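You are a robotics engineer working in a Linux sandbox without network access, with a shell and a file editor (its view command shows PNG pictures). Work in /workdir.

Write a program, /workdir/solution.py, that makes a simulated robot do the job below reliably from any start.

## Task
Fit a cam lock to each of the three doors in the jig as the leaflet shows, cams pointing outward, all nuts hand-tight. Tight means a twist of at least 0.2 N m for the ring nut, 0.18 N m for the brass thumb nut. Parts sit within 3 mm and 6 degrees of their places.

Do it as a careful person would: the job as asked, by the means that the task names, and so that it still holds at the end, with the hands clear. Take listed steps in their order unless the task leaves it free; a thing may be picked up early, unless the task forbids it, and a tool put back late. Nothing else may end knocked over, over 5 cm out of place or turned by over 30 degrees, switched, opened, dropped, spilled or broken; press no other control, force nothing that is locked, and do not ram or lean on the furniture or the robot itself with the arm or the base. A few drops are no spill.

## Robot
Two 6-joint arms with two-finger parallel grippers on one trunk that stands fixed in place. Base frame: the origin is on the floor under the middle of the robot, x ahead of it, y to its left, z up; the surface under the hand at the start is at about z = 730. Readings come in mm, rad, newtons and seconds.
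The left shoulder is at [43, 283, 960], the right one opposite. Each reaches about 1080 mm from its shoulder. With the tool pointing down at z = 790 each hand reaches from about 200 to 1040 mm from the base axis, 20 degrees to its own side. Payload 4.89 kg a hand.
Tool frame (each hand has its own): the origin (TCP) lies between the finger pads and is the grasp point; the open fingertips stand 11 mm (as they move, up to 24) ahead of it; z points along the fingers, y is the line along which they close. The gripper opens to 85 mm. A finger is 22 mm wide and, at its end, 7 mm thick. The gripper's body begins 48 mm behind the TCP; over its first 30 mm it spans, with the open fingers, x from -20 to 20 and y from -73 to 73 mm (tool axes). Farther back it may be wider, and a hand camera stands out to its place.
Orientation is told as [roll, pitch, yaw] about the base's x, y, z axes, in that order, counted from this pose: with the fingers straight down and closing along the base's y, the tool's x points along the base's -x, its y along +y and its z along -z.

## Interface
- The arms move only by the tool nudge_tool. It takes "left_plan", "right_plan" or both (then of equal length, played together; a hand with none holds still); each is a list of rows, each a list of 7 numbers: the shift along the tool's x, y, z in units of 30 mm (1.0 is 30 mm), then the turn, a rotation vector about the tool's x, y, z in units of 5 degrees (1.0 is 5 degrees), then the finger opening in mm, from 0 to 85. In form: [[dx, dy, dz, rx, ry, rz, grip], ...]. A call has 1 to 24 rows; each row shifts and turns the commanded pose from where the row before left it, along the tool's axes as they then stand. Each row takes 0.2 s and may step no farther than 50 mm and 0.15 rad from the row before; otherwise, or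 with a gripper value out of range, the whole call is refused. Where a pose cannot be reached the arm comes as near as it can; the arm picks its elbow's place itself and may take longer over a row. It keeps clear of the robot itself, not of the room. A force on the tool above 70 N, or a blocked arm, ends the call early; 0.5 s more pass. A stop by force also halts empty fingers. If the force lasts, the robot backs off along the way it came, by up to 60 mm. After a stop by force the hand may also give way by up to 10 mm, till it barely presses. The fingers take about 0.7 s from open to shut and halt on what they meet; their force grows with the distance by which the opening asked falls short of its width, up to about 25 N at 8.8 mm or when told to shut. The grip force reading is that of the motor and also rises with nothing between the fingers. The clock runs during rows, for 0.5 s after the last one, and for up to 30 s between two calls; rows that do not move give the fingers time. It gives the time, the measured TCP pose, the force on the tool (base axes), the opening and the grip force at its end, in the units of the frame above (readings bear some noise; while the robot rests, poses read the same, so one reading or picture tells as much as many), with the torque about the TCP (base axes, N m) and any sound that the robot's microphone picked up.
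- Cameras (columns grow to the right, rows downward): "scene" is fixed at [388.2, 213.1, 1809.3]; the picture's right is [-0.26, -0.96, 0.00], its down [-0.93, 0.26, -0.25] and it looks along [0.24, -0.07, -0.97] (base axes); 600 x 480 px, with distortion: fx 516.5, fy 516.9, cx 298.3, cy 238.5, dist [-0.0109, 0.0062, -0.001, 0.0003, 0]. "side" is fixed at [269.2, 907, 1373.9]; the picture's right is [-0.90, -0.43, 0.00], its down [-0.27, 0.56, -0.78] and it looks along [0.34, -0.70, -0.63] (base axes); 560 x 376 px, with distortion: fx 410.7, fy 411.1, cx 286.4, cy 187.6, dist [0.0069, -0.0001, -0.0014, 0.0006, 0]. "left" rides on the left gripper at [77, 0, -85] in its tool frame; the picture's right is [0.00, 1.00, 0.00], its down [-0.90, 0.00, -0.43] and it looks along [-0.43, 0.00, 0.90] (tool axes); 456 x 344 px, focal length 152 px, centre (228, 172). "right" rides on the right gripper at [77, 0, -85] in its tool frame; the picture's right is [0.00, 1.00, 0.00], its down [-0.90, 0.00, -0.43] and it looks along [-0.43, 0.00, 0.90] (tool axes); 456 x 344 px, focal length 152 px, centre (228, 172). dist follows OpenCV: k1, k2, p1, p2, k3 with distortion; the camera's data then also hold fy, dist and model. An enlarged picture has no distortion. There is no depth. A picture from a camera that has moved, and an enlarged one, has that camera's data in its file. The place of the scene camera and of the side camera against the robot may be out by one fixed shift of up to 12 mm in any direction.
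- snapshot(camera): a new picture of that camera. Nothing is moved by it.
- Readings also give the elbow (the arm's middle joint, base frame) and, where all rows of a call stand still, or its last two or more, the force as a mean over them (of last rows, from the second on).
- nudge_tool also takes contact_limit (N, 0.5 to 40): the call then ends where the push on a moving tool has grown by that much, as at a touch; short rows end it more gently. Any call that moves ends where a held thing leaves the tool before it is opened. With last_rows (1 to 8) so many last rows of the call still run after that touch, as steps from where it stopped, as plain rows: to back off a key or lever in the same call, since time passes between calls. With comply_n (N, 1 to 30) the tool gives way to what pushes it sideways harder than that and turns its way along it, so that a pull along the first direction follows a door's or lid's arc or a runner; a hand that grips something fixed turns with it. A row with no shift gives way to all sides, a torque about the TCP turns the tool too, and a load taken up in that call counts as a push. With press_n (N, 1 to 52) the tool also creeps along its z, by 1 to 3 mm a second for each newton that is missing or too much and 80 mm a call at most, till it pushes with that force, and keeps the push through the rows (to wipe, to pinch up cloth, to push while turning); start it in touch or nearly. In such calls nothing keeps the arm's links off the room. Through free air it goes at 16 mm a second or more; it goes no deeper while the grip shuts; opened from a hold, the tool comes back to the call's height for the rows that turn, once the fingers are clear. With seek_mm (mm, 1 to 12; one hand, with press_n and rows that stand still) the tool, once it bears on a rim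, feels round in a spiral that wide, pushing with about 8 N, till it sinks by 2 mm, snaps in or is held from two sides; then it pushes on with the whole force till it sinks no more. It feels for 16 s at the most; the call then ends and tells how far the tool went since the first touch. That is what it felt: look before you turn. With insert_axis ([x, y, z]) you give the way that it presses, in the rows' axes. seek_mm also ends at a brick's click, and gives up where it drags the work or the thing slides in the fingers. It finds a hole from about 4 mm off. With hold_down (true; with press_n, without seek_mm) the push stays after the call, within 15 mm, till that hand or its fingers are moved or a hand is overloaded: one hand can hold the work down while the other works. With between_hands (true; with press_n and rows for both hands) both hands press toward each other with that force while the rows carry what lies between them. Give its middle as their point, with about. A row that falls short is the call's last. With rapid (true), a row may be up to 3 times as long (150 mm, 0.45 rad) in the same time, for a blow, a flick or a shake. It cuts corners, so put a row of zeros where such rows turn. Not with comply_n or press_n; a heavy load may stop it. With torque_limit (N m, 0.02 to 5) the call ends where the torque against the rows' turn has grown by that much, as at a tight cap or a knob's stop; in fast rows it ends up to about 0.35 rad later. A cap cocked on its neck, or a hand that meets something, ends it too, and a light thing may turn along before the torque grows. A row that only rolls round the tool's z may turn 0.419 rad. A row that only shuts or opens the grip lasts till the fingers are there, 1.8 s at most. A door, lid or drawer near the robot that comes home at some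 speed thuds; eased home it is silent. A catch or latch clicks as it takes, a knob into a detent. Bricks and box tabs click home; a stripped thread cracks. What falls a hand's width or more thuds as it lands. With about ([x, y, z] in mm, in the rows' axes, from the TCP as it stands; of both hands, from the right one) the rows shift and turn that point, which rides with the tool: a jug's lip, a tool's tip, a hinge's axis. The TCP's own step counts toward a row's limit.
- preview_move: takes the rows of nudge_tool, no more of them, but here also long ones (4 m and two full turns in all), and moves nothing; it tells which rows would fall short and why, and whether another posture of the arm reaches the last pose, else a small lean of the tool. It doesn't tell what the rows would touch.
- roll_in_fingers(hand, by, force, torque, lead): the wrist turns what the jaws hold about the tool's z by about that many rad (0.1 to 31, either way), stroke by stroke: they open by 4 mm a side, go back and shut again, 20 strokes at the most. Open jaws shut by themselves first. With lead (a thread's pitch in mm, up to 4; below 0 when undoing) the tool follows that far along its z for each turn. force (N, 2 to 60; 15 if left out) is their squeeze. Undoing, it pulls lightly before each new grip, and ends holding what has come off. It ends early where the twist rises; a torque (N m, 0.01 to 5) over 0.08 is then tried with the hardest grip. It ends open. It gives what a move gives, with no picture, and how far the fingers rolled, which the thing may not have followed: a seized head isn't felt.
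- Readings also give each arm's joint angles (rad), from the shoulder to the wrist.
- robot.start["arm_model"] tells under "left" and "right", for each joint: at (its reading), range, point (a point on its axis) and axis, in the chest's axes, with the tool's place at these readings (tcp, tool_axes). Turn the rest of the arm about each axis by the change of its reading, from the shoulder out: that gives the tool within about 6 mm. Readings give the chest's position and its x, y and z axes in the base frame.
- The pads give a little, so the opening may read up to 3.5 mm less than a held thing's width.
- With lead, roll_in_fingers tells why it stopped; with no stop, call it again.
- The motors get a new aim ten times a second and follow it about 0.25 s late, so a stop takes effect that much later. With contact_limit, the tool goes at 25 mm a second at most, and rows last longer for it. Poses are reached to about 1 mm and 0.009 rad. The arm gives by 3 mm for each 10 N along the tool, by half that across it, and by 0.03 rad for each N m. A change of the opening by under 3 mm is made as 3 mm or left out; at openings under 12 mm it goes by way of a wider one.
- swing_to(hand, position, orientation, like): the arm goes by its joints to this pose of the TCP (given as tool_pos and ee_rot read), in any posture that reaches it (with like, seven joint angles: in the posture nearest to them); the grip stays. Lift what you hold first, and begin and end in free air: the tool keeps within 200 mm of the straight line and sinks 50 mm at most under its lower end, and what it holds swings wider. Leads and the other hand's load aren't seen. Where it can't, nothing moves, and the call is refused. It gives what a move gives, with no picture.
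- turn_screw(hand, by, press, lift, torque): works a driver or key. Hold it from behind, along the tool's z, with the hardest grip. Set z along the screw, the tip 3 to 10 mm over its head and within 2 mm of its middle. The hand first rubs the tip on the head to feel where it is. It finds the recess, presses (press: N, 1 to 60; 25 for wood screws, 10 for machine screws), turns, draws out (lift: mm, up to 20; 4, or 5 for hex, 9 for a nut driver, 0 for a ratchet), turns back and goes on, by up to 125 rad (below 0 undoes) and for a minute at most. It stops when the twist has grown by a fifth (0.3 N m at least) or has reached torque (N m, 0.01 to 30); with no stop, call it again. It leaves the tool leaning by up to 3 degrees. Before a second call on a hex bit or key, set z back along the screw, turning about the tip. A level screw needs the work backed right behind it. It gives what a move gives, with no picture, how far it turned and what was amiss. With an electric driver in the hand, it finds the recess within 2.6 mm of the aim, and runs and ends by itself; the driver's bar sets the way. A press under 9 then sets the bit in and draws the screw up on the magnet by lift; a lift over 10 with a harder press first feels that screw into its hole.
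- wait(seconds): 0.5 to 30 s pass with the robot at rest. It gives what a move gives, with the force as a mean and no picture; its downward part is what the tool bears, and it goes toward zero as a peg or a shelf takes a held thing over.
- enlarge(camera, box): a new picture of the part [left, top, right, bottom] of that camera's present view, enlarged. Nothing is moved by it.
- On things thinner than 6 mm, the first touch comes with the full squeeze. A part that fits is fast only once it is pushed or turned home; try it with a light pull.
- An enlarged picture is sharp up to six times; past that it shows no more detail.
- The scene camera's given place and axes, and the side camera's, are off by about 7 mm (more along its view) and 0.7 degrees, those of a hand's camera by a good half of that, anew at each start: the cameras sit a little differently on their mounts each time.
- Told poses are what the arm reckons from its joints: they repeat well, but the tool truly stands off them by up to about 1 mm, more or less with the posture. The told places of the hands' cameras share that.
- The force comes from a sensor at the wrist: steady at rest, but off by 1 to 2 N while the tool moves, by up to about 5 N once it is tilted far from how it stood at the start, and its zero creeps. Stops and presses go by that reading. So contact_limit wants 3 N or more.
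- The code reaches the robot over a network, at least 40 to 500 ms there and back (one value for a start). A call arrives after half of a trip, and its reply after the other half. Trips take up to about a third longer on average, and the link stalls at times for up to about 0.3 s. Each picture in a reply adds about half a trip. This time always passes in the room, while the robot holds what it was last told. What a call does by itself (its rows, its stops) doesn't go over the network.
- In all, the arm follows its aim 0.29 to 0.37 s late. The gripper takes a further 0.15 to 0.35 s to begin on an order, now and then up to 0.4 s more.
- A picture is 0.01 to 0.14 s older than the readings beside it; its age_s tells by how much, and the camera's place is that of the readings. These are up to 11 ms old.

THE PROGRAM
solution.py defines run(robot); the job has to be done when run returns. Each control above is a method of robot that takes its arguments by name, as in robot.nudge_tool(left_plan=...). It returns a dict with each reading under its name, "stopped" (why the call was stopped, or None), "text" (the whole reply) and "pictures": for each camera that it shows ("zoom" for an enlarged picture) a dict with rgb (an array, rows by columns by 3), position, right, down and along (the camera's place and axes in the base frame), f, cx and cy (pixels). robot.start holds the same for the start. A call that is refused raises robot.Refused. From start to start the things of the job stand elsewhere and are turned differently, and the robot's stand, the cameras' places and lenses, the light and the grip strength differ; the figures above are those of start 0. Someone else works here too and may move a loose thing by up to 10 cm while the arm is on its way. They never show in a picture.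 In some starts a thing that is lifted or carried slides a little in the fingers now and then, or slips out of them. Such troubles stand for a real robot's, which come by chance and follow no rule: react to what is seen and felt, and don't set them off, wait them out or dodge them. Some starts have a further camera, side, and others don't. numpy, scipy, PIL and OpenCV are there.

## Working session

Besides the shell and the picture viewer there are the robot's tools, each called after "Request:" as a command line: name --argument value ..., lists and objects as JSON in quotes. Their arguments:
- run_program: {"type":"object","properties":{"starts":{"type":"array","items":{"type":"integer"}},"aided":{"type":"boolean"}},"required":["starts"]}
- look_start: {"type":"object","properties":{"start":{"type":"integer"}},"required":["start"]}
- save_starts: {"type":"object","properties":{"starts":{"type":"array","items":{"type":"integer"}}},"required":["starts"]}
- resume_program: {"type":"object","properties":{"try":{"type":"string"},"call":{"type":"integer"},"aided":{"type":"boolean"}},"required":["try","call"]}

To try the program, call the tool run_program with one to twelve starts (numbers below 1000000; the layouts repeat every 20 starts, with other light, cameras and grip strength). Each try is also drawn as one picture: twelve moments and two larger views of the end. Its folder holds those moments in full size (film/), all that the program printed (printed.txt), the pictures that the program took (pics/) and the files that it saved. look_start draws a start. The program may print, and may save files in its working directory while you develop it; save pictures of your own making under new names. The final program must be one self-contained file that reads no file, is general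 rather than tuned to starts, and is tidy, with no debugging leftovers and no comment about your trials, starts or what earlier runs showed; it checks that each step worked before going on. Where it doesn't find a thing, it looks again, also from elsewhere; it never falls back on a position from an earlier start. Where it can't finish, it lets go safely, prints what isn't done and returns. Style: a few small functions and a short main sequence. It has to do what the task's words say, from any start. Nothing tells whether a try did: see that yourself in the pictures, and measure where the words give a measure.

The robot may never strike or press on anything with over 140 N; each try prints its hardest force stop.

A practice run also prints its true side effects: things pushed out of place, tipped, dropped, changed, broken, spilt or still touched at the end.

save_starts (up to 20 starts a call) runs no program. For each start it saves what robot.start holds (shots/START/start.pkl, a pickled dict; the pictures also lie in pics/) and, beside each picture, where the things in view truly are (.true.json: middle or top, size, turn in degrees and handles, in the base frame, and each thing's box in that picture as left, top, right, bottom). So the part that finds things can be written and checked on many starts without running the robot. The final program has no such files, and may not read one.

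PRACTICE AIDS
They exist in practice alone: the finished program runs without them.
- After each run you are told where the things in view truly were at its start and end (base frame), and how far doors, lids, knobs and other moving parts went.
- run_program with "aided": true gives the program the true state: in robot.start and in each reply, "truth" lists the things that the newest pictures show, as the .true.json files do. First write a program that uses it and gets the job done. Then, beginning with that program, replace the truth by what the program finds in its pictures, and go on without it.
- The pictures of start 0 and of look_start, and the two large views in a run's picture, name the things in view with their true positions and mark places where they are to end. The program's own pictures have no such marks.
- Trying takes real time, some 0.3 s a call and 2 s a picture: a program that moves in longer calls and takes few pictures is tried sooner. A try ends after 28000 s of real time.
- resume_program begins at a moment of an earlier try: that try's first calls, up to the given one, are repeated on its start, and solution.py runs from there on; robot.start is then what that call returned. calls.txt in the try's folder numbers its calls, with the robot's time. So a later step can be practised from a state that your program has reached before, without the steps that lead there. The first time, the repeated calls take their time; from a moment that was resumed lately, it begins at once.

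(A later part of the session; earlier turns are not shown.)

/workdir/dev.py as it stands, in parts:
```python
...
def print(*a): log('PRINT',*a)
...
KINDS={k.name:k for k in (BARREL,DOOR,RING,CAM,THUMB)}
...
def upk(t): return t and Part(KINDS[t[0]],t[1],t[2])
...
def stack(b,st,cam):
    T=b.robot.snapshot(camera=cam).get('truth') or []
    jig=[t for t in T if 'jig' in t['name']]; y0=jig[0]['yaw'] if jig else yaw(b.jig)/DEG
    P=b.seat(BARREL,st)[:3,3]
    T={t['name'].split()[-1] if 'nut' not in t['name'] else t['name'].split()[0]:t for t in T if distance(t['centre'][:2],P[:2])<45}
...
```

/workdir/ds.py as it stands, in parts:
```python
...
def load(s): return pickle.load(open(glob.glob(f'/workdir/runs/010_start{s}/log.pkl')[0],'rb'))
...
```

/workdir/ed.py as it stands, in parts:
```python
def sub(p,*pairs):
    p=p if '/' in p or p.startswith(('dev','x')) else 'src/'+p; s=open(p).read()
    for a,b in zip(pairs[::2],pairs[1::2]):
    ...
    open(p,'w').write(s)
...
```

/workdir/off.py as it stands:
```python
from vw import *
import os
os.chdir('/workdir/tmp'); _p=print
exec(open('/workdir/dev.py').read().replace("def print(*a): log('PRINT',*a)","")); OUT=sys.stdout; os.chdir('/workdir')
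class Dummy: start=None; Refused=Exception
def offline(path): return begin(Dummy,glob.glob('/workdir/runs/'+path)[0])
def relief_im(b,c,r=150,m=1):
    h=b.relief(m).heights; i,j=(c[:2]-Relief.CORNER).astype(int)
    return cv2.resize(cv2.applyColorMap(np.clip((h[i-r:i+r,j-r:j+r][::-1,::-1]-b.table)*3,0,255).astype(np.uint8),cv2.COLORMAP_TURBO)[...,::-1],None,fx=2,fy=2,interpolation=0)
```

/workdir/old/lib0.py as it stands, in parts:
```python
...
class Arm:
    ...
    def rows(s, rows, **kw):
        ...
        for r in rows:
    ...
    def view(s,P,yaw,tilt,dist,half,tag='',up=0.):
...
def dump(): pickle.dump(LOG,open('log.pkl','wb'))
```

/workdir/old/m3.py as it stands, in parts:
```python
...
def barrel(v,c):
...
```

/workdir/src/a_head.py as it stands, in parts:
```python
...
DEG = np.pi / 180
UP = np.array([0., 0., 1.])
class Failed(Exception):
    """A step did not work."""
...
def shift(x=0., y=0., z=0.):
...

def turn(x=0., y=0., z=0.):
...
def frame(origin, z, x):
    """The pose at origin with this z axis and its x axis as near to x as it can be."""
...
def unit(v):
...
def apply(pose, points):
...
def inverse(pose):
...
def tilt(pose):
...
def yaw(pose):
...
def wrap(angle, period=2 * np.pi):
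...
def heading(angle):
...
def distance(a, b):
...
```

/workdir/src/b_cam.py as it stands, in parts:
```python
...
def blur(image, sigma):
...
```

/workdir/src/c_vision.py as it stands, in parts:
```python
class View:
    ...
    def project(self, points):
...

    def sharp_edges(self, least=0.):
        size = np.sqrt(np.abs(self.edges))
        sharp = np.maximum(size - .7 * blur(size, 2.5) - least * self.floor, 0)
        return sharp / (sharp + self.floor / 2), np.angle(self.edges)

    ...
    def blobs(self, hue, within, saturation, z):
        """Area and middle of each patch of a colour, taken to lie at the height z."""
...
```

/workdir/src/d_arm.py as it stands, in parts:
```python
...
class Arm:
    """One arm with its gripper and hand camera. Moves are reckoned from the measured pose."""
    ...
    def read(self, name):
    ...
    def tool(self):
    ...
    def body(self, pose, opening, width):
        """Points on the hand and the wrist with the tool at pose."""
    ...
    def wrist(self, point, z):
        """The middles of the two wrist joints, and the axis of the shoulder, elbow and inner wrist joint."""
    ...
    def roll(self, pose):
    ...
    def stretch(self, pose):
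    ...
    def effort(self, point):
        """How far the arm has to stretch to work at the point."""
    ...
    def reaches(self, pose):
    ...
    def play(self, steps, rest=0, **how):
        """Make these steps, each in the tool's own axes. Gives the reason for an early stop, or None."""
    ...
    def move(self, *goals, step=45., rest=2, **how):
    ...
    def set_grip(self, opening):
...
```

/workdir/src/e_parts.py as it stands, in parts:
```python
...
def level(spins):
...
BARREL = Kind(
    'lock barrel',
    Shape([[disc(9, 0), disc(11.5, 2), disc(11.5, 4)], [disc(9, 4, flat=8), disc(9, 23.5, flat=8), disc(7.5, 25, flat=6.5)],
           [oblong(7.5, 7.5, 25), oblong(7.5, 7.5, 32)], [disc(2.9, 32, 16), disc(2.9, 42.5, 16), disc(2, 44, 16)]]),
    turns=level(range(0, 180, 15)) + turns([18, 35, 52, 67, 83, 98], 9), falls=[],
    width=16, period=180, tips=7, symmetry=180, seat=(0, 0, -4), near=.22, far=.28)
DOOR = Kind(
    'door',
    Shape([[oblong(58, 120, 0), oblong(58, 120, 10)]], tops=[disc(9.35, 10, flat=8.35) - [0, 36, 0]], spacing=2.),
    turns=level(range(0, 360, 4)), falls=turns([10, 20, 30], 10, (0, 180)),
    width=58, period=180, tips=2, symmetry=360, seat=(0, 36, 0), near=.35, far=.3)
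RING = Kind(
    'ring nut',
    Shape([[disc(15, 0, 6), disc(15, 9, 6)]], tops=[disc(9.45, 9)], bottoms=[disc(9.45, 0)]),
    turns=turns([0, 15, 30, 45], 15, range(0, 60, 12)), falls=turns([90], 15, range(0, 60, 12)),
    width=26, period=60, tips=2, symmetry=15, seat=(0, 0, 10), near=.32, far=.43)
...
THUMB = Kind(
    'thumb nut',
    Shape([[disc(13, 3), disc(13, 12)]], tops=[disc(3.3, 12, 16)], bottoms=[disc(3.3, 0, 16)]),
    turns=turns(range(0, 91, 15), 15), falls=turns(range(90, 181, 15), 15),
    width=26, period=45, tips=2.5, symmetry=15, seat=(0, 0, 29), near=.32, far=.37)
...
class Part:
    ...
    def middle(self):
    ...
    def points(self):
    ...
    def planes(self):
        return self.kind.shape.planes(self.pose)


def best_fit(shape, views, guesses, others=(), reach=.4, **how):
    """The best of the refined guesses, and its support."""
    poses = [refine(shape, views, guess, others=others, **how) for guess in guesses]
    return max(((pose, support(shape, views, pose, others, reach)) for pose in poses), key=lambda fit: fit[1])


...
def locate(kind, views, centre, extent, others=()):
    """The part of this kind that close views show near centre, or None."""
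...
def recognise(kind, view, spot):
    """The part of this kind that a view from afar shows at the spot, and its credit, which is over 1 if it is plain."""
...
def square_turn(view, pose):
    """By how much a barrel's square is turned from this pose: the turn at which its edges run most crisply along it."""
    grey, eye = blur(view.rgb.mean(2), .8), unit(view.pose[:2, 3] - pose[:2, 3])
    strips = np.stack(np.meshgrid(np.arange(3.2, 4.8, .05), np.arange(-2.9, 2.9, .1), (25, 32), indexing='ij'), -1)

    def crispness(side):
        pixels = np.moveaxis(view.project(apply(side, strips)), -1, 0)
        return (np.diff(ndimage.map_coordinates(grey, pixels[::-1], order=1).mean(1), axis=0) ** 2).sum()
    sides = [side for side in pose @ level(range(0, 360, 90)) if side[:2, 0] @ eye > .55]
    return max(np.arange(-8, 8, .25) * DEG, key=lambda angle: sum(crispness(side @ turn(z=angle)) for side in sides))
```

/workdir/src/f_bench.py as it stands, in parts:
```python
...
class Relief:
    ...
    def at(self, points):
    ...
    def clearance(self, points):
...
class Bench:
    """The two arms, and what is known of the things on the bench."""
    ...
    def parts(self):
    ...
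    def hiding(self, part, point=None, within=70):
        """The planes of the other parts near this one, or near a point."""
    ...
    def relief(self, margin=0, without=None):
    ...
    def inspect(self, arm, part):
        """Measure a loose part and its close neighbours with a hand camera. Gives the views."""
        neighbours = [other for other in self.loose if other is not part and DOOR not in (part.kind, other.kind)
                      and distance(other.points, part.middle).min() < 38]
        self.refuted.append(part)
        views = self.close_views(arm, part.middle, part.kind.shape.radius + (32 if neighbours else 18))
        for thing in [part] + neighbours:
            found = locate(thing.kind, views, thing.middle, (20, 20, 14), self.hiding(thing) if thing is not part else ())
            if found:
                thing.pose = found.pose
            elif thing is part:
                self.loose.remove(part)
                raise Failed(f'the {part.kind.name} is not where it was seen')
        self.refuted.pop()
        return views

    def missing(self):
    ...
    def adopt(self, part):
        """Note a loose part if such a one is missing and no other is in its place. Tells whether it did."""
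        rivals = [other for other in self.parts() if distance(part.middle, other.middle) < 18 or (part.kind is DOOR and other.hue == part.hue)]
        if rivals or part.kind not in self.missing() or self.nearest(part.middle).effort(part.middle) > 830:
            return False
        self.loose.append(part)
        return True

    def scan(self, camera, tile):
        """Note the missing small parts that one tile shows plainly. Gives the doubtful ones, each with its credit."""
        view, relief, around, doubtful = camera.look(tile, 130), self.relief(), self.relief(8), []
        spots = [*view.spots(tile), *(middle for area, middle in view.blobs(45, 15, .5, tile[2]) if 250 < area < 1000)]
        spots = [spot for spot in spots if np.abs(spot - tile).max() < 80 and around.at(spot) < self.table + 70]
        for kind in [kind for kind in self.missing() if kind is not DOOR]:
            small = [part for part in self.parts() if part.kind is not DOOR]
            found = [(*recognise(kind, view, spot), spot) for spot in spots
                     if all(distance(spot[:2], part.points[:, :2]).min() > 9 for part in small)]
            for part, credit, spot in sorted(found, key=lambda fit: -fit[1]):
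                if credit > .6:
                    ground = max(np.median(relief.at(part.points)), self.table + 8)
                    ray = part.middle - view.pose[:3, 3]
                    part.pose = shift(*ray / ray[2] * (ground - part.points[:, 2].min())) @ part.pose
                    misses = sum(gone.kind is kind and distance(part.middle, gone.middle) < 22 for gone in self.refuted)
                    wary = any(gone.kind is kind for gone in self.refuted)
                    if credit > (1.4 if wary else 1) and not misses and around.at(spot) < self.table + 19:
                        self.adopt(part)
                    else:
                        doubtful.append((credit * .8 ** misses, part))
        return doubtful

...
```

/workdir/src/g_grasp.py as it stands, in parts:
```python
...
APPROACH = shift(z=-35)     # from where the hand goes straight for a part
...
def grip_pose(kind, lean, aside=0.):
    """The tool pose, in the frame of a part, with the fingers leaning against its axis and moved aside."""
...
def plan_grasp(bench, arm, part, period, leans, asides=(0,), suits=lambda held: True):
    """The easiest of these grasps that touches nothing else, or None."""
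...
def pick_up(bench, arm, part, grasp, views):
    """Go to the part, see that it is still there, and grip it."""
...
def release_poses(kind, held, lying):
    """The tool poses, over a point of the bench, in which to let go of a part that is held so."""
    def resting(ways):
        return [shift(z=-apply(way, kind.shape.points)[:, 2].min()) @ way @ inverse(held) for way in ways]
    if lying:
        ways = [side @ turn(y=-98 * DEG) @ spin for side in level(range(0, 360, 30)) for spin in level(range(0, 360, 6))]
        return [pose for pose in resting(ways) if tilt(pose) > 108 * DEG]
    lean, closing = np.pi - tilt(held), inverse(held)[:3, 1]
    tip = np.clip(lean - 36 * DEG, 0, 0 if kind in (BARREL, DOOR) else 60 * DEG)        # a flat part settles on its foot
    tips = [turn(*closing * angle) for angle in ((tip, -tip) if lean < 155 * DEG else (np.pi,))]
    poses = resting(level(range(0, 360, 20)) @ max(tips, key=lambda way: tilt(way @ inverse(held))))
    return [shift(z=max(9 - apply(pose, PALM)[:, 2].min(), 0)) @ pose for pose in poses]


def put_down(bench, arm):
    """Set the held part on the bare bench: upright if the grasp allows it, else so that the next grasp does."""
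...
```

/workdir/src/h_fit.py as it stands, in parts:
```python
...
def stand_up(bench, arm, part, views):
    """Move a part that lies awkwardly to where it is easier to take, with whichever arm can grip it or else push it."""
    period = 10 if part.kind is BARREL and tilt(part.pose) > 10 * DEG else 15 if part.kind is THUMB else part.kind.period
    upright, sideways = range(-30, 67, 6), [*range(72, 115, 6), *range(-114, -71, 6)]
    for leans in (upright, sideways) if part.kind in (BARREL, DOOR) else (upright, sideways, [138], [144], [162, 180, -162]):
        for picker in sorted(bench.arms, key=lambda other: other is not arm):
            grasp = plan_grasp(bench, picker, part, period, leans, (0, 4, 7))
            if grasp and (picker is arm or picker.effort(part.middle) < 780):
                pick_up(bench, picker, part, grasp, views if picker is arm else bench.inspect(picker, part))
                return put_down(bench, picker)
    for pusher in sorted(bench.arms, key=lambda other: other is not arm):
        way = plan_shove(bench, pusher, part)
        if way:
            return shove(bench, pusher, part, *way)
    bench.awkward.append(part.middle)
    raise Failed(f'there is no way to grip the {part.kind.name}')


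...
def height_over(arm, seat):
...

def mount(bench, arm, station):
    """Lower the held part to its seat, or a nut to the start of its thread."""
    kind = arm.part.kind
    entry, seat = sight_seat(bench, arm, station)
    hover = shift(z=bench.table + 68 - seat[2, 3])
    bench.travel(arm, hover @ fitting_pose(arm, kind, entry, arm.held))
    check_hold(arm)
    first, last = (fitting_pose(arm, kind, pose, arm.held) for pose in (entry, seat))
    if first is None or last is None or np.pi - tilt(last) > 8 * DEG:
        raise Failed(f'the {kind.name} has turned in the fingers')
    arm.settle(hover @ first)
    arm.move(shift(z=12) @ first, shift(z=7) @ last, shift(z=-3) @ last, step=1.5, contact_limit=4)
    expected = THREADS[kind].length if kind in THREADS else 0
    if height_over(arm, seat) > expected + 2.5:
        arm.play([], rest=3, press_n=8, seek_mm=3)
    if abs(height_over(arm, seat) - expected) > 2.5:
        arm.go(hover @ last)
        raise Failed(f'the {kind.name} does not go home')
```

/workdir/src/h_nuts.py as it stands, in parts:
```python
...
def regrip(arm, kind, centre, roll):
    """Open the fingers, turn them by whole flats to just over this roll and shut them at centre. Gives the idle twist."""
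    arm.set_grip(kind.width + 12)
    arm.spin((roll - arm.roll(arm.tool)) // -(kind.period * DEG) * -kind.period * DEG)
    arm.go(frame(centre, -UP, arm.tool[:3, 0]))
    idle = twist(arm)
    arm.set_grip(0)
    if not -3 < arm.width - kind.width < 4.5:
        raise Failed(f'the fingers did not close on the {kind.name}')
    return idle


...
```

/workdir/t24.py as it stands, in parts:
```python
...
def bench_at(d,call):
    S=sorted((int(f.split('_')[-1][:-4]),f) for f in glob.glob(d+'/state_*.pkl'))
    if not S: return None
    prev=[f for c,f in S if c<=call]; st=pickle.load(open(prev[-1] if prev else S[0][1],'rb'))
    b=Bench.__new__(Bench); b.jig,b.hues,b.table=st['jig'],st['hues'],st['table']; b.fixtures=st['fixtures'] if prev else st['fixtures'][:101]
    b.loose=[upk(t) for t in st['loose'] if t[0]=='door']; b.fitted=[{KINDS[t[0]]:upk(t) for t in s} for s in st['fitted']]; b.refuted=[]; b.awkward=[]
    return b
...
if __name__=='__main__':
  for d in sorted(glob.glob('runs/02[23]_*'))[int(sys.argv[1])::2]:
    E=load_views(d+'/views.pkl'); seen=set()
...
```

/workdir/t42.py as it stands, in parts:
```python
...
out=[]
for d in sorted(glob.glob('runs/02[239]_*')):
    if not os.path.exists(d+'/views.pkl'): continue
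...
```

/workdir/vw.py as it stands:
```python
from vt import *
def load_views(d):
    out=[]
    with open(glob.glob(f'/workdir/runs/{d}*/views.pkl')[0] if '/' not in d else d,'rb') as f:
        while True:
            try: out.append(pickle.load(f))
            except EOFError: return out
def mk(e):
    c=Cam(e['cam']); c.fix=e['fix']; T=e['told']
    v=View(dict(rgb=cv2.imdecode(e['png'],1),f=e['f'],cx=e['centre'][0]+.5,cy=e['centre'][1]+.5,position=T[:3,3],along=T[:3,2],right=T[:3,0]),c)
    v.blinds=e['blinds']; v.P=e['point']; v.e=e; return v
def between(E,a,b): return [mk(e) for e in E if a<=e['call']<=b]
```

```bash
cd /workdir && cat > t43.py <<'E'
from t24 import *
R=pickle.load(open('tmp/berr.pkl','rb'))
def coarse(r):
    b=Bench.__new__(Bench); b.jig=r['jig']; b.loose=[]; b.fitted=[{KINDS[t[0]]:upk(t) for t in s} for s in r['fitted']]
    v=mk(r['e']); st=r['st']; tool=r['e']['tool']
    seat, ring = (b.seat(kind, st) for kind in (BARREL, RING)); barrel=b.fitted[st][BARREL]
    others = b.hiding(barrel) + RING.shape.planes(frame(ring[:3, 3], UP, tool[:3, 1]))
    guesses = [frame(barrel.pose[:3, 3], UP, seat[:3, 0]) @ spin for spin in level(range(-24, 25, 8))]
    pose, s = best_fit(BARREL.shape, [v], guesses, others, spread=(1, 1, .3, .003, .003, .1), reaches=(2, 1.5, 1, .7, .5, .4))
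    return v,seat,pose,s
if __name__=='__main__':
  res=[]
  for i,r in enumerate(R):
    v,seat,pose,s=coarse(r)
    c=wrap(yaw(pose)-yaw(seat),np.pi)/DEG; f=c+square_turn(v,pose)/DEG; t=wrap(r['true']-yaw(seat)/DEG,180)
    az=wrap(np.arctan2(*(v.pose[:2,3]-pose[:2,3])[::-1])-yaw(seat),np.pi)/DEG
    res.append((i,t,c,f,az,pose))
    if abs(f-t)>2.5: print(i,r['d'],r['e']['call'],'true %.0f coarse %.1f fine %.1f az %.0f s%.2f'%(t,c,f,az,s))
  pickle.dump(res,open('tmp/berr_res.pkl','wb'))
E
OMP_NUM_THREADS=1 python3 t43.py | tail -70
```

```text
44 022_start107 438 true 2 coarse 0.5 fine 8.2 az -49 s0.20
207 023_start111 1276 true 1 coarse 0.5 fine 8.3 az -63 s0.58
237 023_start116 2726 true 1 coarse 0.8 fine -1.9 az 29 s0.54
323 029_start131 485 true 2 coarse 5.3 fine -2.7 az -53 s0.56
324 029_start131 487 true 7 coarse 8.2 fine 0.2 az -49 s0.57
326 029_start131 491 true 1 coarse 4.7 fine -3.3 az -54 s0.55
360 029_start135 549 true 3 coarse 1.1 fine -6.9 az -59 s0.60
361 029_start135 551 true 12 coarse 13.8 fine 5.8 az -50 s0.59
362 029_start135 553 true 10 coarse 8.7 fine 1.7 az -52 s0.59
364 029_start135 567 true 11 coarse 9.0 fine 1.8 az -48 s0.58
367 029_start135 582 true 12 coarse 13.5 fine 5.5 az -50 s0.58
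368 029_start135 584 true 11 coarse 13.0 fine 5.0 az -53 s0.60
369 029_start135 586 true 11 coarse 9.8 fine 6.5 az -56 s0.60
370 029_start135 588 true 11 coarse 9.2 fine 17.0 az -61 s0.58
372 029_start135 598 true 12 coarse 14.0 fine 6.0 az -50 s0.59
373 029_start135 600 true 11 coarse 13.5 fine 20.7 az -54 s0.58
384 029_start135 656 true 12 coarse 13.6 fine 5.6 az -51 s0.59
385 029_start135 658 true 10 coarse 11.9 fine 19.1 az -54 s0.59
390 029_start135 674 true 9 coarse 8.9 fine 16.7 az -62 s0.60
414 029_start135 761 true 10 coarse 12.2 fine 20.0 az -54 s0.55
426 029_start135 806 true 10 coarse 9.5 fine 6.3 az -57 s0.59
427 029_start135 808 true 8 coarse 8.0 fine 15.8 az -61 s0.59
444 029_start135 883 true 11 coarse 12.9 fine 4.9 az -51 s0.60
445 029_start135 885 true 9 coarse 8.8 fine 3.1 az -54 s0.60
446 029_start135 887 true 8 coarse 8.0 fine 2.3 az -56 s0.59
450 029_start135 915 true 9 coarse 9.5 fine 1.5 az -52 s0.57
451 029_start135 917 true 9 coarse 9.4 fine 1.4 az -54 s0.59
453 029_start135 930 true 10 coarse 9.5 fine 1.5 az -49 s0.58
454 029_start135 932 true 10 coarse 9.7 fine 1.7 az -52 s0.59
455 029_start135 934 true 10 coarse 9.4 fine 2.9 az -54 s0.59
457 029_start135 946 true 10 coarse 12.9 fine 4.9 az -47 s0.58
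459 029_start135 977 true 12 coarse 14.3 fine 6.3 az -44 s0.59
```

```bash
cd /workdir && cat > t44.py <<'E'
from t43 import *
res=pickle.load(open('tmp/berr_res.pkl','rb'))
ims=[]
for i in (362,373,207,324,363,330):
    r=R[i]; v=mk(r['e']); pose=res[i][5]
    c=v.project(apply(pose,[[0,0,28]]))[0].astype(int)
    im=cv2.resize(v.rgb[c[1]-75:c[1]+75,c[0]-75:c[0]+75],None,fx=2.4,fy=2.4,interpolation=cv2.INTER_CUBIC)
    ims.append(im)
    grey, eye = blur(v.rgb.mean(2), .8), unit(v.pose[:2, 3] - pose[:2, 3])
    for z in (25,32):
      strips = np.stack(np.meshgrid(np.arange(3.2, 4.8, .05), np.arange(-2.9, 2.9, .1), (z,), indexing='ij'), -1)
      def crispness(side):
        pixels = np.moveaxis(v.project(apply(side, strips)), -1, 0)
        return (np.diff(ndimage.map_coordinates(grey, pixels[::-1], order=1).mean(1), axis=0) ** 2).sum()
      for side in pose@level(range(0,360,90)):
        if side[:2,0]@eye>.2: print(i,'t-c %.1f'%(res[i][1]-res[i][2]),z,'%.2f'%(side[:2,0]@eye),[int(crispness(side@turn(z=a*DEG))) for a in range(-12,13,3)])
cv2.imwrite('tmp/a.png',np.vstack([np.hstack(ims[:3]),np.hstack(ims[3:])])[...,::-1])
E
OMP_NUM_THREADS=1 python3 t44.py
```

```text
362 t-c 1.2 25 0.49 [45, 65, 90, 138, 256, 378, 390, 372, 367]
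362 t-c 1.2 25 0.87 [25, 18, 13, 10, 8, 7, 7, 7, 6]
362 t-c 1.2 32 0.49 [50, 144, 329, 564, 764, 790, 644, 478, 359]
362 t-c 1.2 32 0.87 [53, 67, 74, 69, 61, 54, 50, 52, 54]
373 t-c -2.6 25 0.38 [94, 135, 217, 362, 448, 407, 359, 332, 315]
373 t-c -2.6 25 0.92 [12, 13, 15, 16, 16, 14, 12, 9, 6]
373 t-c -2.6 32 0.38 [108, 216, 361, 510, 565, 500, 395, 306, 238]
373 t-c -2.6 32 0.92 [28, 37, 39, 39, 40, 42, 49, 49, 40]
207 t-c 0.3 25 0.45 [13, 11, 7, 16, 62, 105, 98, 81, 74]
207 t-c 0.3 25 0.90 [8, 8, 10, 12, 15, 15, 15, 17, 17]
207 t-c 0.3 32 0.45 [20, 57, 122, 199, 249, 232, 170, 112, 72]
207 t-c 0.3 32 0.90 [8, 11, 15, 19, 22, 22, 23, 24, 21]
324 t-c -1.1 25 0.55 [32, 46, 94, 206, 287, 271, 239, 226, 234]
324 t-c -1.1 25 0.84 [19, 13, 9, 8, 10, 13, 15, 16, 13]
324 t-c -1.1 32 0.55 [154, 269, 429, 602, 629, 498, 377, 292, 223]
324 t-c -1.1 32 0.84 [81, 88, 88, 86, 75, 53, 40, 33, 23]
363 t-c 1.2 25 0.99 [13, 16, 20, 25, 29, 29, 24, 19, 13]
363 t-c 1.2 32 0.99 [14, 24, 54, 158, 347, 421, 305, 180, 107]
330 t-c -3.5 25 0.99 [174, 236, 302, 317, 278, 224, 179, 144, 117]
330 t-c -3.5 32 0.99 [337, 597, 962, 1112, 934, 620, 373, 226, 141]
```

View /workdir/tmp/a.png

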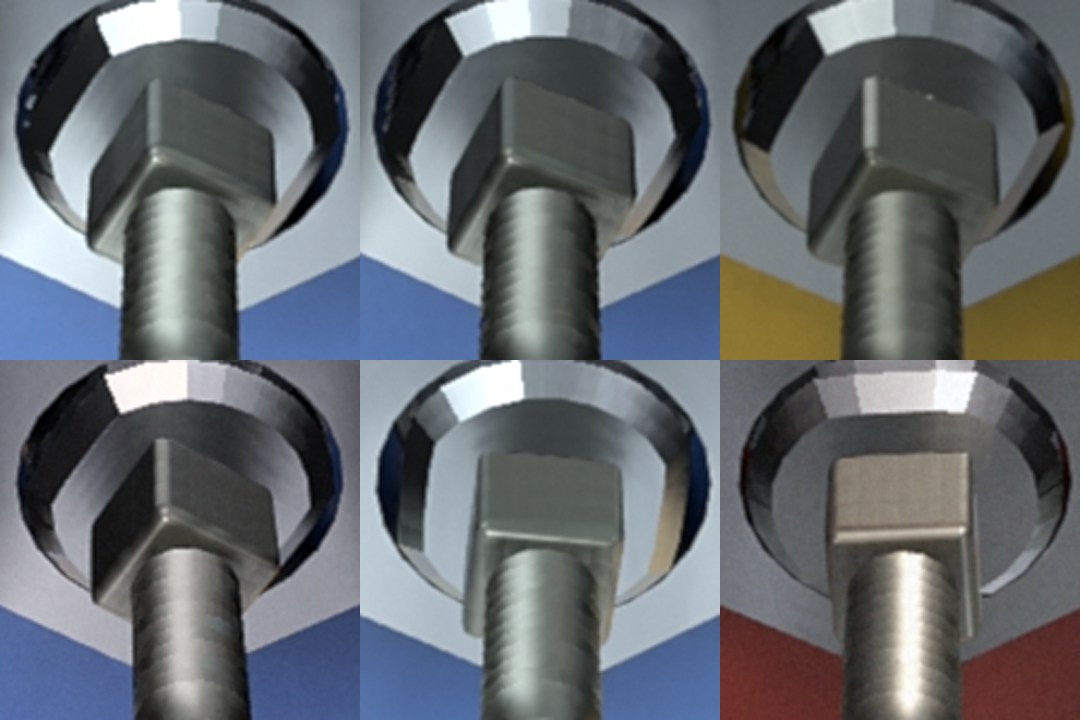

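```bash
cd /workdir && cat > t45.py <<'E'
from t43 import *
res=pickle.load(open('tmp/berr_res.pkl','rb'))
A=np.arange(-8,8.01,.25); C=[]
for i,r in enumerate(R):
    v=mk(r['e']); pose=res[i][5]
    grey, eye = blur(v.rgb.mean(2), .8), unit(v.pose[:2, 3] - pose[:2, 3]); rows=[]
    for z in (25,32):
      strips = np.stack(np.meshgrid(np.arange(3.2, 4.8, .05), np.arange(-2.9, 2.9, .1), (z,), indexing='ij'), -1)
      def crispness(side):
        pixels = np.moveaxis(v.project(apply(side, strips)), -1, 0)
        return (np.diff(ndimage.map_coordinates(grey, pixels[::-1], order=1).mean(1), axis=0) ** 2).sum()
      for side in pose@level(range(0,360,90)):
        if side[:2,0]@eye>.1: rows.append((z,side[:2,0]@eye,np.array([crispness(side@turn(z=a*DEG)) for a in A])))
    C.append(rows)
pickle.dump(C,open('tmp/berr_c.pkl','wb'))
E
OMP_NUM_THREADS=1 python3 t45.py; cat > t46.py <<'E'
import pickle,numpy as np
res=pickle.load(open('tmp/berr_res.pkl','rb')); C=pickle.load(open('tmp/berr_c.pkl','rb')); A=np.arange(-8,8.01,.25)
t=np.array([r[1] for r in res]); c=np.array([r[2] for r in res])
def rep(n,f): e=f-t; print('%-28s med %.2f sd %.2f  >2:%d >3:%d >5:%d max %.1f'%(n,np.median(e),e.std(),(abs(e)>2).sum(),(abs(e)>3).sum(),(abs(e)>5).sum(),abs(e).max()))
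rep('coarse',c)
for th in (.55,.45,.35,.25):
  for zs in ((25,32),(32,)):
   for p in (0,1,2):
    f=np.array([c[i]+A[sum(cr*w**p for z,w,cr in rows if w>th and z in zs).argmax()] for i,rows in enumerate(C)]); rep('th %.2f z%s p%d'%(th,zs,p),f)
E
python3 t46.py
```

```text
coarse                       med -0.29 sd 2.28  >2:182 >3:93 >5:3 max 8.9
th 0.55 z(25, 32) p0         med 0.23 sd 1.97  >2:36 >3:31 >5:26 max 10.4
th 0.55 z(25, 32) p1         med 0.23 sd 1.97  >2:36 >3:31 >5:26 max 10.4
th 0.55 z(25, 32) p2         med 0.23 sd 1.97  >2:36 >3:31 >5:26 max 10.4
th 0.55 z(32,) p0            med 0.19 sd 1.98  >2:35 >3:31 >5:28 max 10.4
th 0.55 z(32,) p1            med 0.18 sd 1.98  >2:35 >3:31 >5:28 max 10.4
th 0.55 z(32,) p2            med 0.18 sd 1.98  >2:35 >3:31 >5:28 max 10.4
th 0.45 z(25, 32) p0         med 0.32 sd 1.51  >2:22 >3:17 >5:15 max 10.4
th 0.45 z(25, 32) p1         med 0.32 sd 1.49  >2:21 >3:17 >5:15 max 10.4
th 0.45 z(25, 32) p2         med 0.31 sd 1.48  >2:21 >3:17 >5:15 max 10.4
th 0.45 z(32,) p0            med 0.23 sd 1.56  >2:19 >3:17 >5:16 max 10.4
th 0.45 z(32,) p1            med 0.20 sd 1.56  >2:19 >3:17 >5:16 max 10.4
th 0.45 z(32,) p2            med 0.20 sd 1.57  >2:19 >3:17 >5:16 max 10.4
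th 0.35 z(25, 32) p0         med 0.35 sd 0.94  >2:11 >3:3 >5:3 max 8.0
th 0.35 z(25, 32) p1         med 0.34 sd 0.89  >2:9 >3:3 >5:3 max 8.0
th 0.35 z(25, 32) p2         med 0.31 sd 0.85  >2:10 >3:3 >5:3 max 8.0
th 0.35 z(32,) p0            med 0.20 sd 0.78  >2:6 >3:3 >5:2 max 8.0
th 0.35 z(32,) p1            med 0.19 sd 0.78  >2:7 >3:3 >5:2 max 8.0
th 0.35 z(32,) p2            med 0.20 sd 0.86  >2:7 >3:4 >5:3 max 8.1
th 0.25 z(25, 32) p0         med 0.35 sd 0.84  >2:9 >3:1 >5:1 max 6.5
th 0.25 z(25, 32) p1         med 0.32 sd 0.77  >2:8 >3:1 >5:1 max 6.5
th 0.25 z(25, 32) p2         med 0.31 sd 0.72  >2:9 >3:1 >5:1 max 6.5
th 0.25 z(32,) p0            med 0.19 sd 0.62  >2:4 >3:1 >5:0 max 3.5
th 0.25 z(32,) p1            med 0.17 sd 0.62  >2:5 >3:1 >5:0 max 3.5
th 0.25 z(32,) p2            med 0.20 sd 0.85  >2:7 >3:4 >5:3 max 8.1
```

```bash
cd /workdir && awk '$1>=540 && $1<=612' runs/029_start135/out.txt | grep -E "barrel err|TIGHT|spin" | cut -c1-100 | sed 's/true d\[.*\] //'; grep -h TIGHT runs/029*/out.txt | awk '{print $3,$4,$5,$6,$7,$8}' | sort | awk '{printf "%s %s %s %s; ", $2,$4,$5,$6} END{print ""}' | cut -c1-3000
```

```text
543 995 spin 300 z786.5 F [-0.2 -1.1  0.4] T-0.15 w25.8
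548 1003 spin -28 z785.6 F [-0.4 -0.1  0.1] T0.00 w25.8
549 1003 barrel err -6.84 [0.6] y-87.0 t0 jig -89.9
550 1005 spin -9 z785.6 F [-0.2  0.   0.5] T-0.01 w25.8
551 1005 barrel err 3.86 [0.59] y-78.0 t0 jig -89.9
552 1007 spin 2 z785.6 F [-0.2  0.4  0.2] T-0.01 w25.8
553 1007 barrel err 1.62 [0.59] y-80.0 t0 jig -89.9
555 1010 spin 7 z785.5 F [-3.6  2.9 13.9] T0.03 w25.8
556 1011 spin 7 z785.3 F [-4.8  2.8 16.1] T0.17 w25.8
557 1012 spin 7 z785.2 F [-4.3  2.7 13.7] T0.38 w25.8
558 1013 spin 2 z785.1 F [-4.2  2.2 13.5] T0.40 w26.5
559 1014 spin 2 z785.1 F [-4.8  2.5 16.3] T0.48 w26.5
559 1014 TIGHT ring nut 0.49 26.5 34.8
561 1016 barrel err 10.13 [0.62] y-81.0 t0 jig -89.9
566 1024 spin -28 z784.1 F [-1.4  1.8 11.5] T-0.02 w25.8
567 1024 barrel err 1.94 [0.59] y-79.0 t0 jig -89.9
569 1026 spin 7 z784.0 F [-1.9  2.3 14.2] T0.03 w25.8
570 1028 spin 7 z784.0 F [-4.5  2.3 16.6] T0.07 w25.8
571 1028 spin 7 z784.0 F [-4.4  2.2 14.5] T0.31 w25.8
572 1029 spin 6 z784.0 F [-4.4  2.7 14.6] T0.55 w25.8
572 1029 TIGHT ring nut 0.46 25.8 34.9
574 1032 barrel err 10.19 [0.62] y-79.0 t0 jig -89.9
579 1040 spin -28 z784.4 F [-0.1  0.3 10.9] T-0.04 w25.8
580 1040 barrel err 4.57 [0.57] y-78.0 t0 jig -89.9
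581 1041 spin 3 z784.4 F [-2.2 -0.3 11.1] T0.00 w25.8
582 1041 barrel err 5.44 [0.59] y-78.0 t0 jig -89.9
583 1043 spin 3 z784.3 F [-1.1  2.3 11.5] T-0.01 w25.8
584 1043 barrel err 4.91 [0.6] y-79.0 t0 jig -89.9
585 1045 spin 3 z784.3 F [ 0.2  0.5 10.8] T0.01 w25.8
586 1045 barrel err 7.11 [0.6] y-79.0 t0 jig -89.9
587 1047 spin 5 z784.3 F [ 0.  -0.2 11. ] T0.04 w25.8
588 1047 barrel err 18.94 [0.59] y-79.0 t0 jig -89.9
589 1049 spin 17 z784.3 F [-1.   3.   9.5] T0.57 w26.5
590 1050 TIGHT ring nut 0.47 26.5 35.3
592 1052 barrel err 10.21 [0.61] y-80.0 t0 jig -89.9
597 1060 spin -28 z784.1 F [-0.3  2.1  8.9] T-0.03 w25.8
598 1060 barrel err 5.95 [0.6] y-78.0 t0 jig -89.9
599 1062 spin 4 z784.1 F [-0.3  2.   8.8] T0.02 w25.8
600 1062 barrel err 20.34 [0.59] y-79.0 t0 jig -89.9
601 1064 spin 18 z784.0 F [-0.6  1.9  9.5] T0.38 w25.8
602 1064 barrel err 10.65 [0.61] y-79.0 t0 jig -89.9
603 1066 spin 9 z784.0 F [-1.   4.3  9.7] T0.69 w26.5
604 1066 barrel err 10.32 [0.58] y-80.0 t0 jig -89.9
605 1068 spin 8 z783.9 F [-1.2  4.3  9.3] T0.65 w27.9
606 1068 barrel err 9.39 [0.63] y-80.0 t0 jig -89.9
607 1070 spin 7 z783.9 F [-0.5  3.6  9.5] T0.52 w29.2
608 1071 TIGHT ring nut 0.44 29.2 35.0
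610 1074 barrel err 9.48 [0.63] y-80.0 t0 jig -89.9
ring 0.35 29.6 34.7; ring 0.37 29.6 34.4; ring 0.39 29.2 34.7; ring 0.4 29.2 35.4; ring 0.42 27.2 34.6; ring 0.42 29.2 34.5; ring 0.43 25.8 33.1; ring 0.43 25.8 35.2; ring 0.43 25.9 37.7; ring 0.43 26.4 22.5; ring 0.43 26.4 23.0; ring 0.43 26.4 27.6; ring 0.43 26.5 26.6; ring 0.43 26.5 34.5; ring 0.44 25.8 28.5; ring 0.44 25.9 29.4; ring 0.44 26.2 20.5; ring 0.44 26.2 29.8; ring 0.44 26.4 27.8; ring 0.44 26.4 37.4; ring 0.44 26.5 35.0; ring 0.44 29.2 35.0; ring 0.45 25.8 34.5; ring 0.45 25.9 37.9; ring 0.45 25.9 42.8; ring 0.45 26.2 20.5; ring 0.45 26.2 29.6; ring 0.45 26.2 29.6; ring 0.45 26.4 27.9; ring 0.45 26.4 29.4; ring 0.45 26.5 26.6; ring 0.45 26.5 26.7; ring 0.45 26.5 34.8; ring 0.46 25.8 34.9; ring 0.47 25.9 42.9; ring 0.47 25.9 43.3; ring 0.47 26.5 28.8; ring 0.47 26.5 29.1; ring 0.47 26.5 35.3; ring 0.47 28.9 35.1; ring 0.48 26.4 22.8; ring 0.48 27.4 20.5; ring 0.49 26.5 34.6; ring 0.49 26.5 34.8; ring 0.49 26.5 35.2; ring 0.5 26.4 28.6; ring 0.58 26.5 30.0; ring 0.64 28.9 34.6; ring 0.66 26.5 28.9; ring 0.7 26.5 29.0; thumb 0.27 24.3 20.7; thumb 0.27 24.4 22.9; thumb 0.27 24.4 26.9; thumb 0.27 24.4 27.9; thumb 0.27 24.5 28.8; thumb 0.27 24.7 37.8; thumb 0.27 25.8 34.2; thumb 0.27 26.0 22.4; thumb 0.27 26.4 37.9; thumb 0.28 24.3 20.5; thumb 0.28 24.4 26.9; thumb 0.28 24.4 27.7; thumb 0.28 24.5 29.4; thumb 0.28 24.5 29.8; thumb 0.28 24.5 30.5; thumb 0.28 24.5 37.7; thumb 0.28 25.5 35.0; thumb 0.29 24.5 28.4; thumb 0.29 24.5 29.2; thumb 0.3 24.3 43.5; thumb 0.3 25.5 35.1; thumb 0.3 26.2 42.6; thumb 0.31 24.3 20.5; thumb 0.31 24.4 23.0; thumb 0.32 25.7 28.7; thumb 0.33 24.5 28.9; thumb 0.34 24.4 27.9; thumb 0.34 24.5 30.0; thumb 0.35 24.3 42.7; thumb 0.42 24.3 42.9; 
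```

```bash
cd /workdir && cat ed.py && cat src/a_head.py && cat > e1.py <<'E'
from ed import *
# 1 re-plan after the other arm has looked
sub('h_fit.py','''            grasp = plan_grasp(bench, picker, part, period, leans, (0, 4, 7))
            if grasp and (picker is arm or picker.effort(part.middle) < 780):
                pick_up(bench, picker, part, grasp, views if picker is arm else bench.inspect(picker, part))
                return put_down(bench, picker)
''','''            grasp = plan_grasp(bench, picker, part, period, leans, (0, 4, 7))
            if grasp and picker is not arm and picker.effort(part.middle) < 780:
                arm, views = picker, bench.inspect(picker, part)
                grasp = plan_grasp(bench, arm, part, period, leans, (0, 4, 7))
            if grasp and picker is arm:
                pick_up(bench, arm, part, grasp, views)
                return put_down(bench, arm)
        bench.awkward.append(part.middle)
''','''    bench.awkward.append(part.middle)
    raise Failed(f'there is no way''','''    raise Failed(f'there is no way''')
E
echo
```

```text
def sub(p,*pairs):
    p=p if '/' in p or p.startswith(('dev','x')) else 'src/'+p; s=open(p).read()
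    for a,b in zip(pairs[::2],pairs[1::2]):
        assert s.count(a)==1,(p,s.count(a),a); s=s.replace(a,b)
    open(p,'w').write(s)
def cut(p,a,b,new):
    p=p if '/' in p else 'src/'+p; s=open(p).read(); i=s.index(a); j=s.index(b,i) if b else len(s)
    open(p,'w').write(s[:i]+new+s[j:])
"""Fit a cam lock to each of the three doors in the jig, in the order of the leaflet.

Lengths are in mm and poses are 4 x 4 matrices in the base frame.
"""
import collections
import contextlib
import copy
import functools
import itertools
from dataclasses import dataclass

import cv2
import numpy as np
from scipy import ndimage
from scipy.spatial import ConvexHull
from scipy.spatial.transform import Rotation

DEG = np.pi / 180
UP = np.array([0., 0., 1.])


class Failed(Exception):
    """A step did not work."""


# ---------------------------------------------------------------- geometry

def shift(x=0., y=0., z=0.):
    pose = np.eye(4)
    pose[:3, 3] = x, y, z
    return pose


def turn(x=0., y=0., z=0.):
    pose = np.eye(4)
    pose[:3, :3] = Rotation.from_rotvec([x, y, z]).as_matrix()
    return pose


def frame(origin, z, x):
    """The pose at origin with this z axis and its x axis as near to x as it can be."""
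    z = unit(z)
    y = unit(np.cross(z, x))
    pose = np.eye(4)
    pose[:3] = np.c_[np.cross(y, z), y, z, origin]
    return pose


def mean_pose(poses):
    mean = np.mean(poses, 0)
    return frame(mean[:3, 3], mean[:3, 2], mean[:3, 0])


def unit(v):
    return v / np.maximum(np.linalg.norm(v, axis=-1, keepdims=True), 1e-9)


def apply(pose, points):
    return np.asarray(points, float) @ pose[:3, :3].T + pose[:3, 3]


def inverse(pose):
    return np.linalg.inv(pose)


def rotation_vector(pose):
    return Rotation.from_matrix(pose[:3, :3]).as_rotvec()


def tilt(pose):
    return np.arccos(np.clip(pose[2, 2], -1, 1))


def yaw(pose):
    return np.arctan2(pose[1, 0], pose[0, 0])


def wrap(angle, period=2 * np.pi):
    return (angle + period / 2) % period - period / 2


def heading(angle):
    return np.array([np.cos(angle), np.sin(angle), 0.])


def distance(a, b):
    return np.linalg.norm(np.subtract(a, b), axis=-1)
```

```bash
cd /workdir && python3 - <<'E'
import re
s=open('e1.py').read()
s=s.replace("""        bench.awkward.append(part.middle)
''','''    bench.awkward.append(part.middle)
    raise Failed(f'there is no way''','''    raise Failed(f'there is no way''')""","''')")
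open('e1.py','w').write(s)
E
python3 e1.py && cat > t40.py <<'E'
from off import *
b=offline('029_start126/state_253.pkl')
E=load_views('029_start126')
for a,z in((517,522),(551,556)):
  V=between(E,a,z)
  part=[p for p in b.loose if p.kind is BARREL][0]
  b.loose=[p for p in b.loose if p is part or p.kind is not BARREL]
  f=locate(BARREL,V,V[0].P,(20,20,14)); part.pose=f.pose
  print(part.pose)
  arm=b.arms[0]
  rel={m:b.relief(m,without=part) for m in (4,1)}
  for spin in range(0,360,10):
   for lean in (66,68,70):
    grip=turn(z=spin*DEG)@grip_pose(BARREL,lean); tool=part.pose@grip; sl=np.pi-tilt(tool)
    if sl<37*DEG:
        _,inner,across=arm.wrist(tool[:3,3],tool[:3,2]); B=arm.body(tool,28,16); k=(B[:,2]-rel[1].at(B)).argmin()
        print(spin,lean,'slant %.0f stretch %.0f roll %.0f across %.0f forearm %.0f'%(sl/DEG,arm.stretch(tool),arm.roll(tool)/DEG,np.arcsin(across@tool[:3,2])/DEG,(inner+127*arm.sign*across)[1]),arm.reaches(tool),arm.reaches(tool@APPROACH),[round(float(min(rel[m].clearance(arm.body(tool@shift(z=-s-back),28,16)) for back in (0,8,17,26,35))),1) for m in (4,1) for s in (0,3)],apply(inverse(tool),B[k]).round(),rel[1].at(B[k]))
E
OMP_NUM_THREADS=1 python3 t40.py
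```

```text
253 0 locate lock barrel [717.7  10.1 738. ] t100.3 y149.3 | None []
[[ -0.15   0.5    0.85 698.9 ]
 [  0.09   0.87  -0.49  20.93]
 [ -0.98   0.    -0.18 741.98]
 [  0.     0.     0.     1.  ]]
250 70 slant 36 stretch 831 roll -131 across 10 forearm -128 False False [-52.7, -52.9, -45.5, -47.7] [ 102.  -22. -125.] 842.1945
260 66 slant 36 stretch 801 roll -136 across 18 forearm -173 False False [-34.0, -34.3, -29.1, -29.1] [102. -22. -91.] 798.04407
260 68 slant 34 stretch 795 roll -136 across 17 forearm -169 True False [-29.0, -28.5, -23.5, -23.8] [102. -22. -91.] 798.04407
260 70 slant 32 stretch 790 roll -135 across 16 forearm -166 True False [-22.6, -22.3, -17.9, -18.2] [102. -22. -98.] 803.2383
270 66 slant 34 stretch 761 roll -140 across 24 forearm -209 True True [-20.3, -20.4, -15.1, -15.2] [102. -22. -64.] 766.8791
270 68 slant 32 stretch 755 roll -139 across 23 forearm -206 True True [-15.7, -13.2, -10.5, -8.0] [102. -22. -64.] 766.8791
270 70 slant 30 stretch 750 roll -138 across 22 forearm -203 True True [-9.4, -8.5, -5.9, -3.3] [102. -22. -64.] 766.8791
280 66 slant 36 stretch 722 roll -143 across 30 forearm -244 True True [-9.3, -1.7, -3.1, -0.7] [11. 21. 24.] 729.6292
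280 68 slant 34 stretch 716 roll -142 across 29 forearm -241 True True [-2.9, -0.4, -2.9, -0.4] [11. 21. 24.] 729.6292
280 70 slant 32 stretch 710 roll -141 across 28 forearm -239 True True [-2.6, -0.1, -2.6, -0.1] [11. 21. 24.] 729.6292
290 70 slant 36 stretch 672 roll -143 across 35 forearm -272 True True [-5.8, -3.4, -5.8, -3.4] [11. 21. 24.] 729.6292
253 0 locate lock barrel [720.    9.1 737.6] t100.0 y-21.7 | None []
[[  0.16  -0.49   0.85 701.23]
 [ -0.06  -0.87  -0.49  19.87]
 [  0.98   0.02  -0.17 741.44]
 [  0.     0.     0.     1.  ]]
70 70 slant 37 stretch 838 roll -131 across 9 forearm -122 False False [-61.8, -62.0, -56.6, -56.8] [ 102.  -22. -125.] 847.3887
80 66 slant 36 stretch 808 roll -136 across 17 forearm -167 False False [-42.1, -41.4, -34.9, -34.8] [102. -22. -84.] 798.04407
80 68 slant 34 stretch 803 roll -135 across 16 forearm -164 False False [-36.2, -35.6, -30.2, -29.5] [102. -22. -91.] 803.2383
80 70 slant 32 stretch 798 roll -134 across 14 forearm -160 True False [-29.5, -29.2, -24.7, -24.0] [ 102.  -22. -118.] 826.612
90 66 slant 34 stretch 768 roll -139 across 23 forearm -204 True True [-25.8, -25.9, -20.6, -20.8] [102. -22. -64.] 772.07324
90 68 slant 32 stretch 763 roll -139 across 21 forearm -201 True True [-21.2, -18.7, -16.0, -13.5] [102. -22. -64.] 772.07324
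90 70 slant 30 stretch 757 roll -138 across 20 forearm -197 True True [-16.7, -14.1, -11.5, -8.9] [102. -22. -64.] 772.07324
100 66 slant 35 stretch 730 roll -143 across 29 forearm -239 True True [-14.7, -12.2, -3.0, -0.6] [11. 21. 24.] 729.6292
100 68 slant 33 stretch 724 roll -142 across 28 forearm -236 True True [-7.5, -5.0, -2.8, -0.3] [11. 21. 24.] 729.6292
100 70 slant 31 stretch 717 roll -140 across 27 forearm -233 True True [-3.0, 0.1, -2.5, 0.1] [11. 21. 24.] 729.6292
110 68 slant 37 stretch 686 roll -144 across 35 forearm -270 True True [-6.0, -3.6, -6.0, -3.6] [11. 21. 24.] 729.6292
110 70 slant 35 stretch 680 roll -143 across 34 forearm -267 True True [-5.7, -3.3, -5.7, -3.3] [11. 21. 24.] 729.6292
```

```bash
cd /workdir && cat > e2.py <<'E'
from ed import *
sub('g_grasp.py','''        if lying:
            tools.append(frame(apply(placed, 25 * UP) + 20 * UP, -.7 * placed[:3, 2] - UP, UP))
''','''        if lying:       # the next grasp, also if the barrel rolls a little
            tools += [frame(apply(placed, 30 * UP) + 20 * UP, apply(turn(z=angle), -.7 * placed[:3, 2]) - UP, -UP)
                      for angle in (-.4, 0, .4)]
''')
sub('h_fit.py','''def mount(bench''','''def feel_home(arm, seat, height):
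    """Slide the held part round in short steps under a light push, till it sinks to this height over its seat."""
    centre = arm.tool
    for radius, angle in [(0, 0), *itertools.product((1, 2), np.arange(0, 360, 45) * DEG)]:
        if height_over(arm, seat) > height + 2.5:
            aim = shift(*radius * heading(angle) + (arm.tool - centre)[2, 3] * UP) @ centre
            arm.move(aim, step=.5, press_n=6)


def mount(bench''','''    if height_over(arm, seat) > expected + 2.5:
        arm.play([], rest=3, press_n=8, seek_mm=3)
''','''    feel_home(arm, seat, expected)
''')
sub('e_parts.py','''np.arange(-2.9, 2.9, .1), (25, 32), indexing='ij'), -1)''','''np.arange(-2.9, 2.9, .1), 32, indexing='ij'), -1)''',
 '@ eye > .55]','@ eye > .25]','at which its edges run','at which its top edges run')
sub('h_nuts.py','''        arm.set_grip(kind.width + 12)
        if kind is THUMB''','''        arm.set_grip(kind.width + 12)
        arm.move(shift(z=5) @ arm.tool)
        if kind is THUMB''')
sub('c_vision.py','''    def sharp_edges(self''','''    def erase(self, points):
        """Blank out the edges of a thing that is known."""
        mask = np.zeros(self.edges.shape, np.uint8)
        cv2.fillConvexPoly(mask, cv2.convexHull(np.rint(self.project(points)).astype(np.int32)), 1)
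        self.edges[ndimage.binary_dilation(mask, iterations=3)] = 0

    def sharp_edges(self''')
sub('f_bench.py','''        spots = [*view.spots(tile), *(middle for area, middle in view.blobs(45, 15, .5, tile[2]) if 250 < area < 1000)]
        spots = [spot for spot in spots if np.abs(spot - tile).max() < 80 and around.at(spot) < self.table + 70]
        for kind in [kind for kind in self.missing() if kind is not DOOR]:
            small = [part for part in self.parts() if part.kind is not DOOR]
            found = [(*recognise(kind, view, spot), spot) for spot in spots
                     if all(distance(spot[:2], part.points[:, :2]).min() > 9 for part in small)]
''','''        brass = [middle for area, middle in view.blobs(45, 15, .5, tile[2]) if 250 < area < 1000]
        for kind in [kind for kind in self.missing() if kind is not DOOR]:
            small = [part for part in self.parts() if part.kind is not DOOR and distance(part.middle, tile) < 200]
            for part in small:
                view.erase(part.points)
            found = [(*recognise(kind, view, spot), spot) for spot in [*view.spots(tile), *brass]
                     if np.abs(spot - tile).max() < 80 and around.at(spot) < self.table + 70
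                     and all(distance(spot[:2], part.points[:, :2]).min() > 6 for part in small)]
''','''            found = locate(thing.kind, views, thing.middle, (20, 20, 14), self.hiding(thing) if thing is not part else ())
''','''            centre = thing.middle - np.ptp(thing.points[:, 2]) / 6 * UP
            found = locate(thing.kind, views, centre, (21, 21, 16), self.hiding(thing) if thing is not part else ())
''','''        self.refuted.pop()
''','''        self.refuted.pop()
        self.loose = [other for other in self.loose if other is part or not part.doubles(other)]
''','''        rivals = [other for other in self.parts() if distance(part.middle, other.middle) < 18 or (part.kind is DOOR and other.hue == part.hue)]
''','''        rivals = [other for other in self.parts() if distance(part.middle, other.middle) < 18 or part.doubles(other)]
''')
sub('e_parts.py','''        return self.kind.shape.planes(self.pose)
''','''        return self.kind.shape.planes(self.pose)

    def doubles(self, other):
        """Whether both stand for the same thing."""
        if self.kind is DOOR:
            return other.hue == self.hue
        return other.kind is self.kind and distance(self.middle[:2], other.middle[:2]) < 17
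''')
sub('t24.py' if 0 else './t24.py',"b.refuted=[]; b.awkward=[]","b.refuted=[]; b.awkward=[]; b.arms=[Arm(type('R',(),dict(start=st['start'])),s) for s in ('right','left')]","'runs/02[23]_*'","'runs/02[239]_*'")
E
python3 e2.py && OMP_NUM_THREADS=1 python3 t41.py
```

```text
a [520.  -2. 745.] 1.04 [508. -11. 745.] 21 [0.08 0.9  0.05]
a [505. -12. 745.] 1.04 [508. -11. 745.] 21 [0.98 0.01 0.71]
b [ 753. -177.  745.] 1.02 [ 756. -176.  745.] 3 [0. 1. 0.]
[('lock barrel', array([ 750., -174.,  760.]), 'lock barrel@18'), ('lock barrel', array([507., -62., 760.]), 'lock barrel@1'), ('lock barrel', array([526.,  13., 747.]), 'lock barrel@2')]
0.66 ring nut [507. -63. 747.] 20 lock barrel@2
0.64 ring nut [634. -71. 751.] 51 lock cam@12
```

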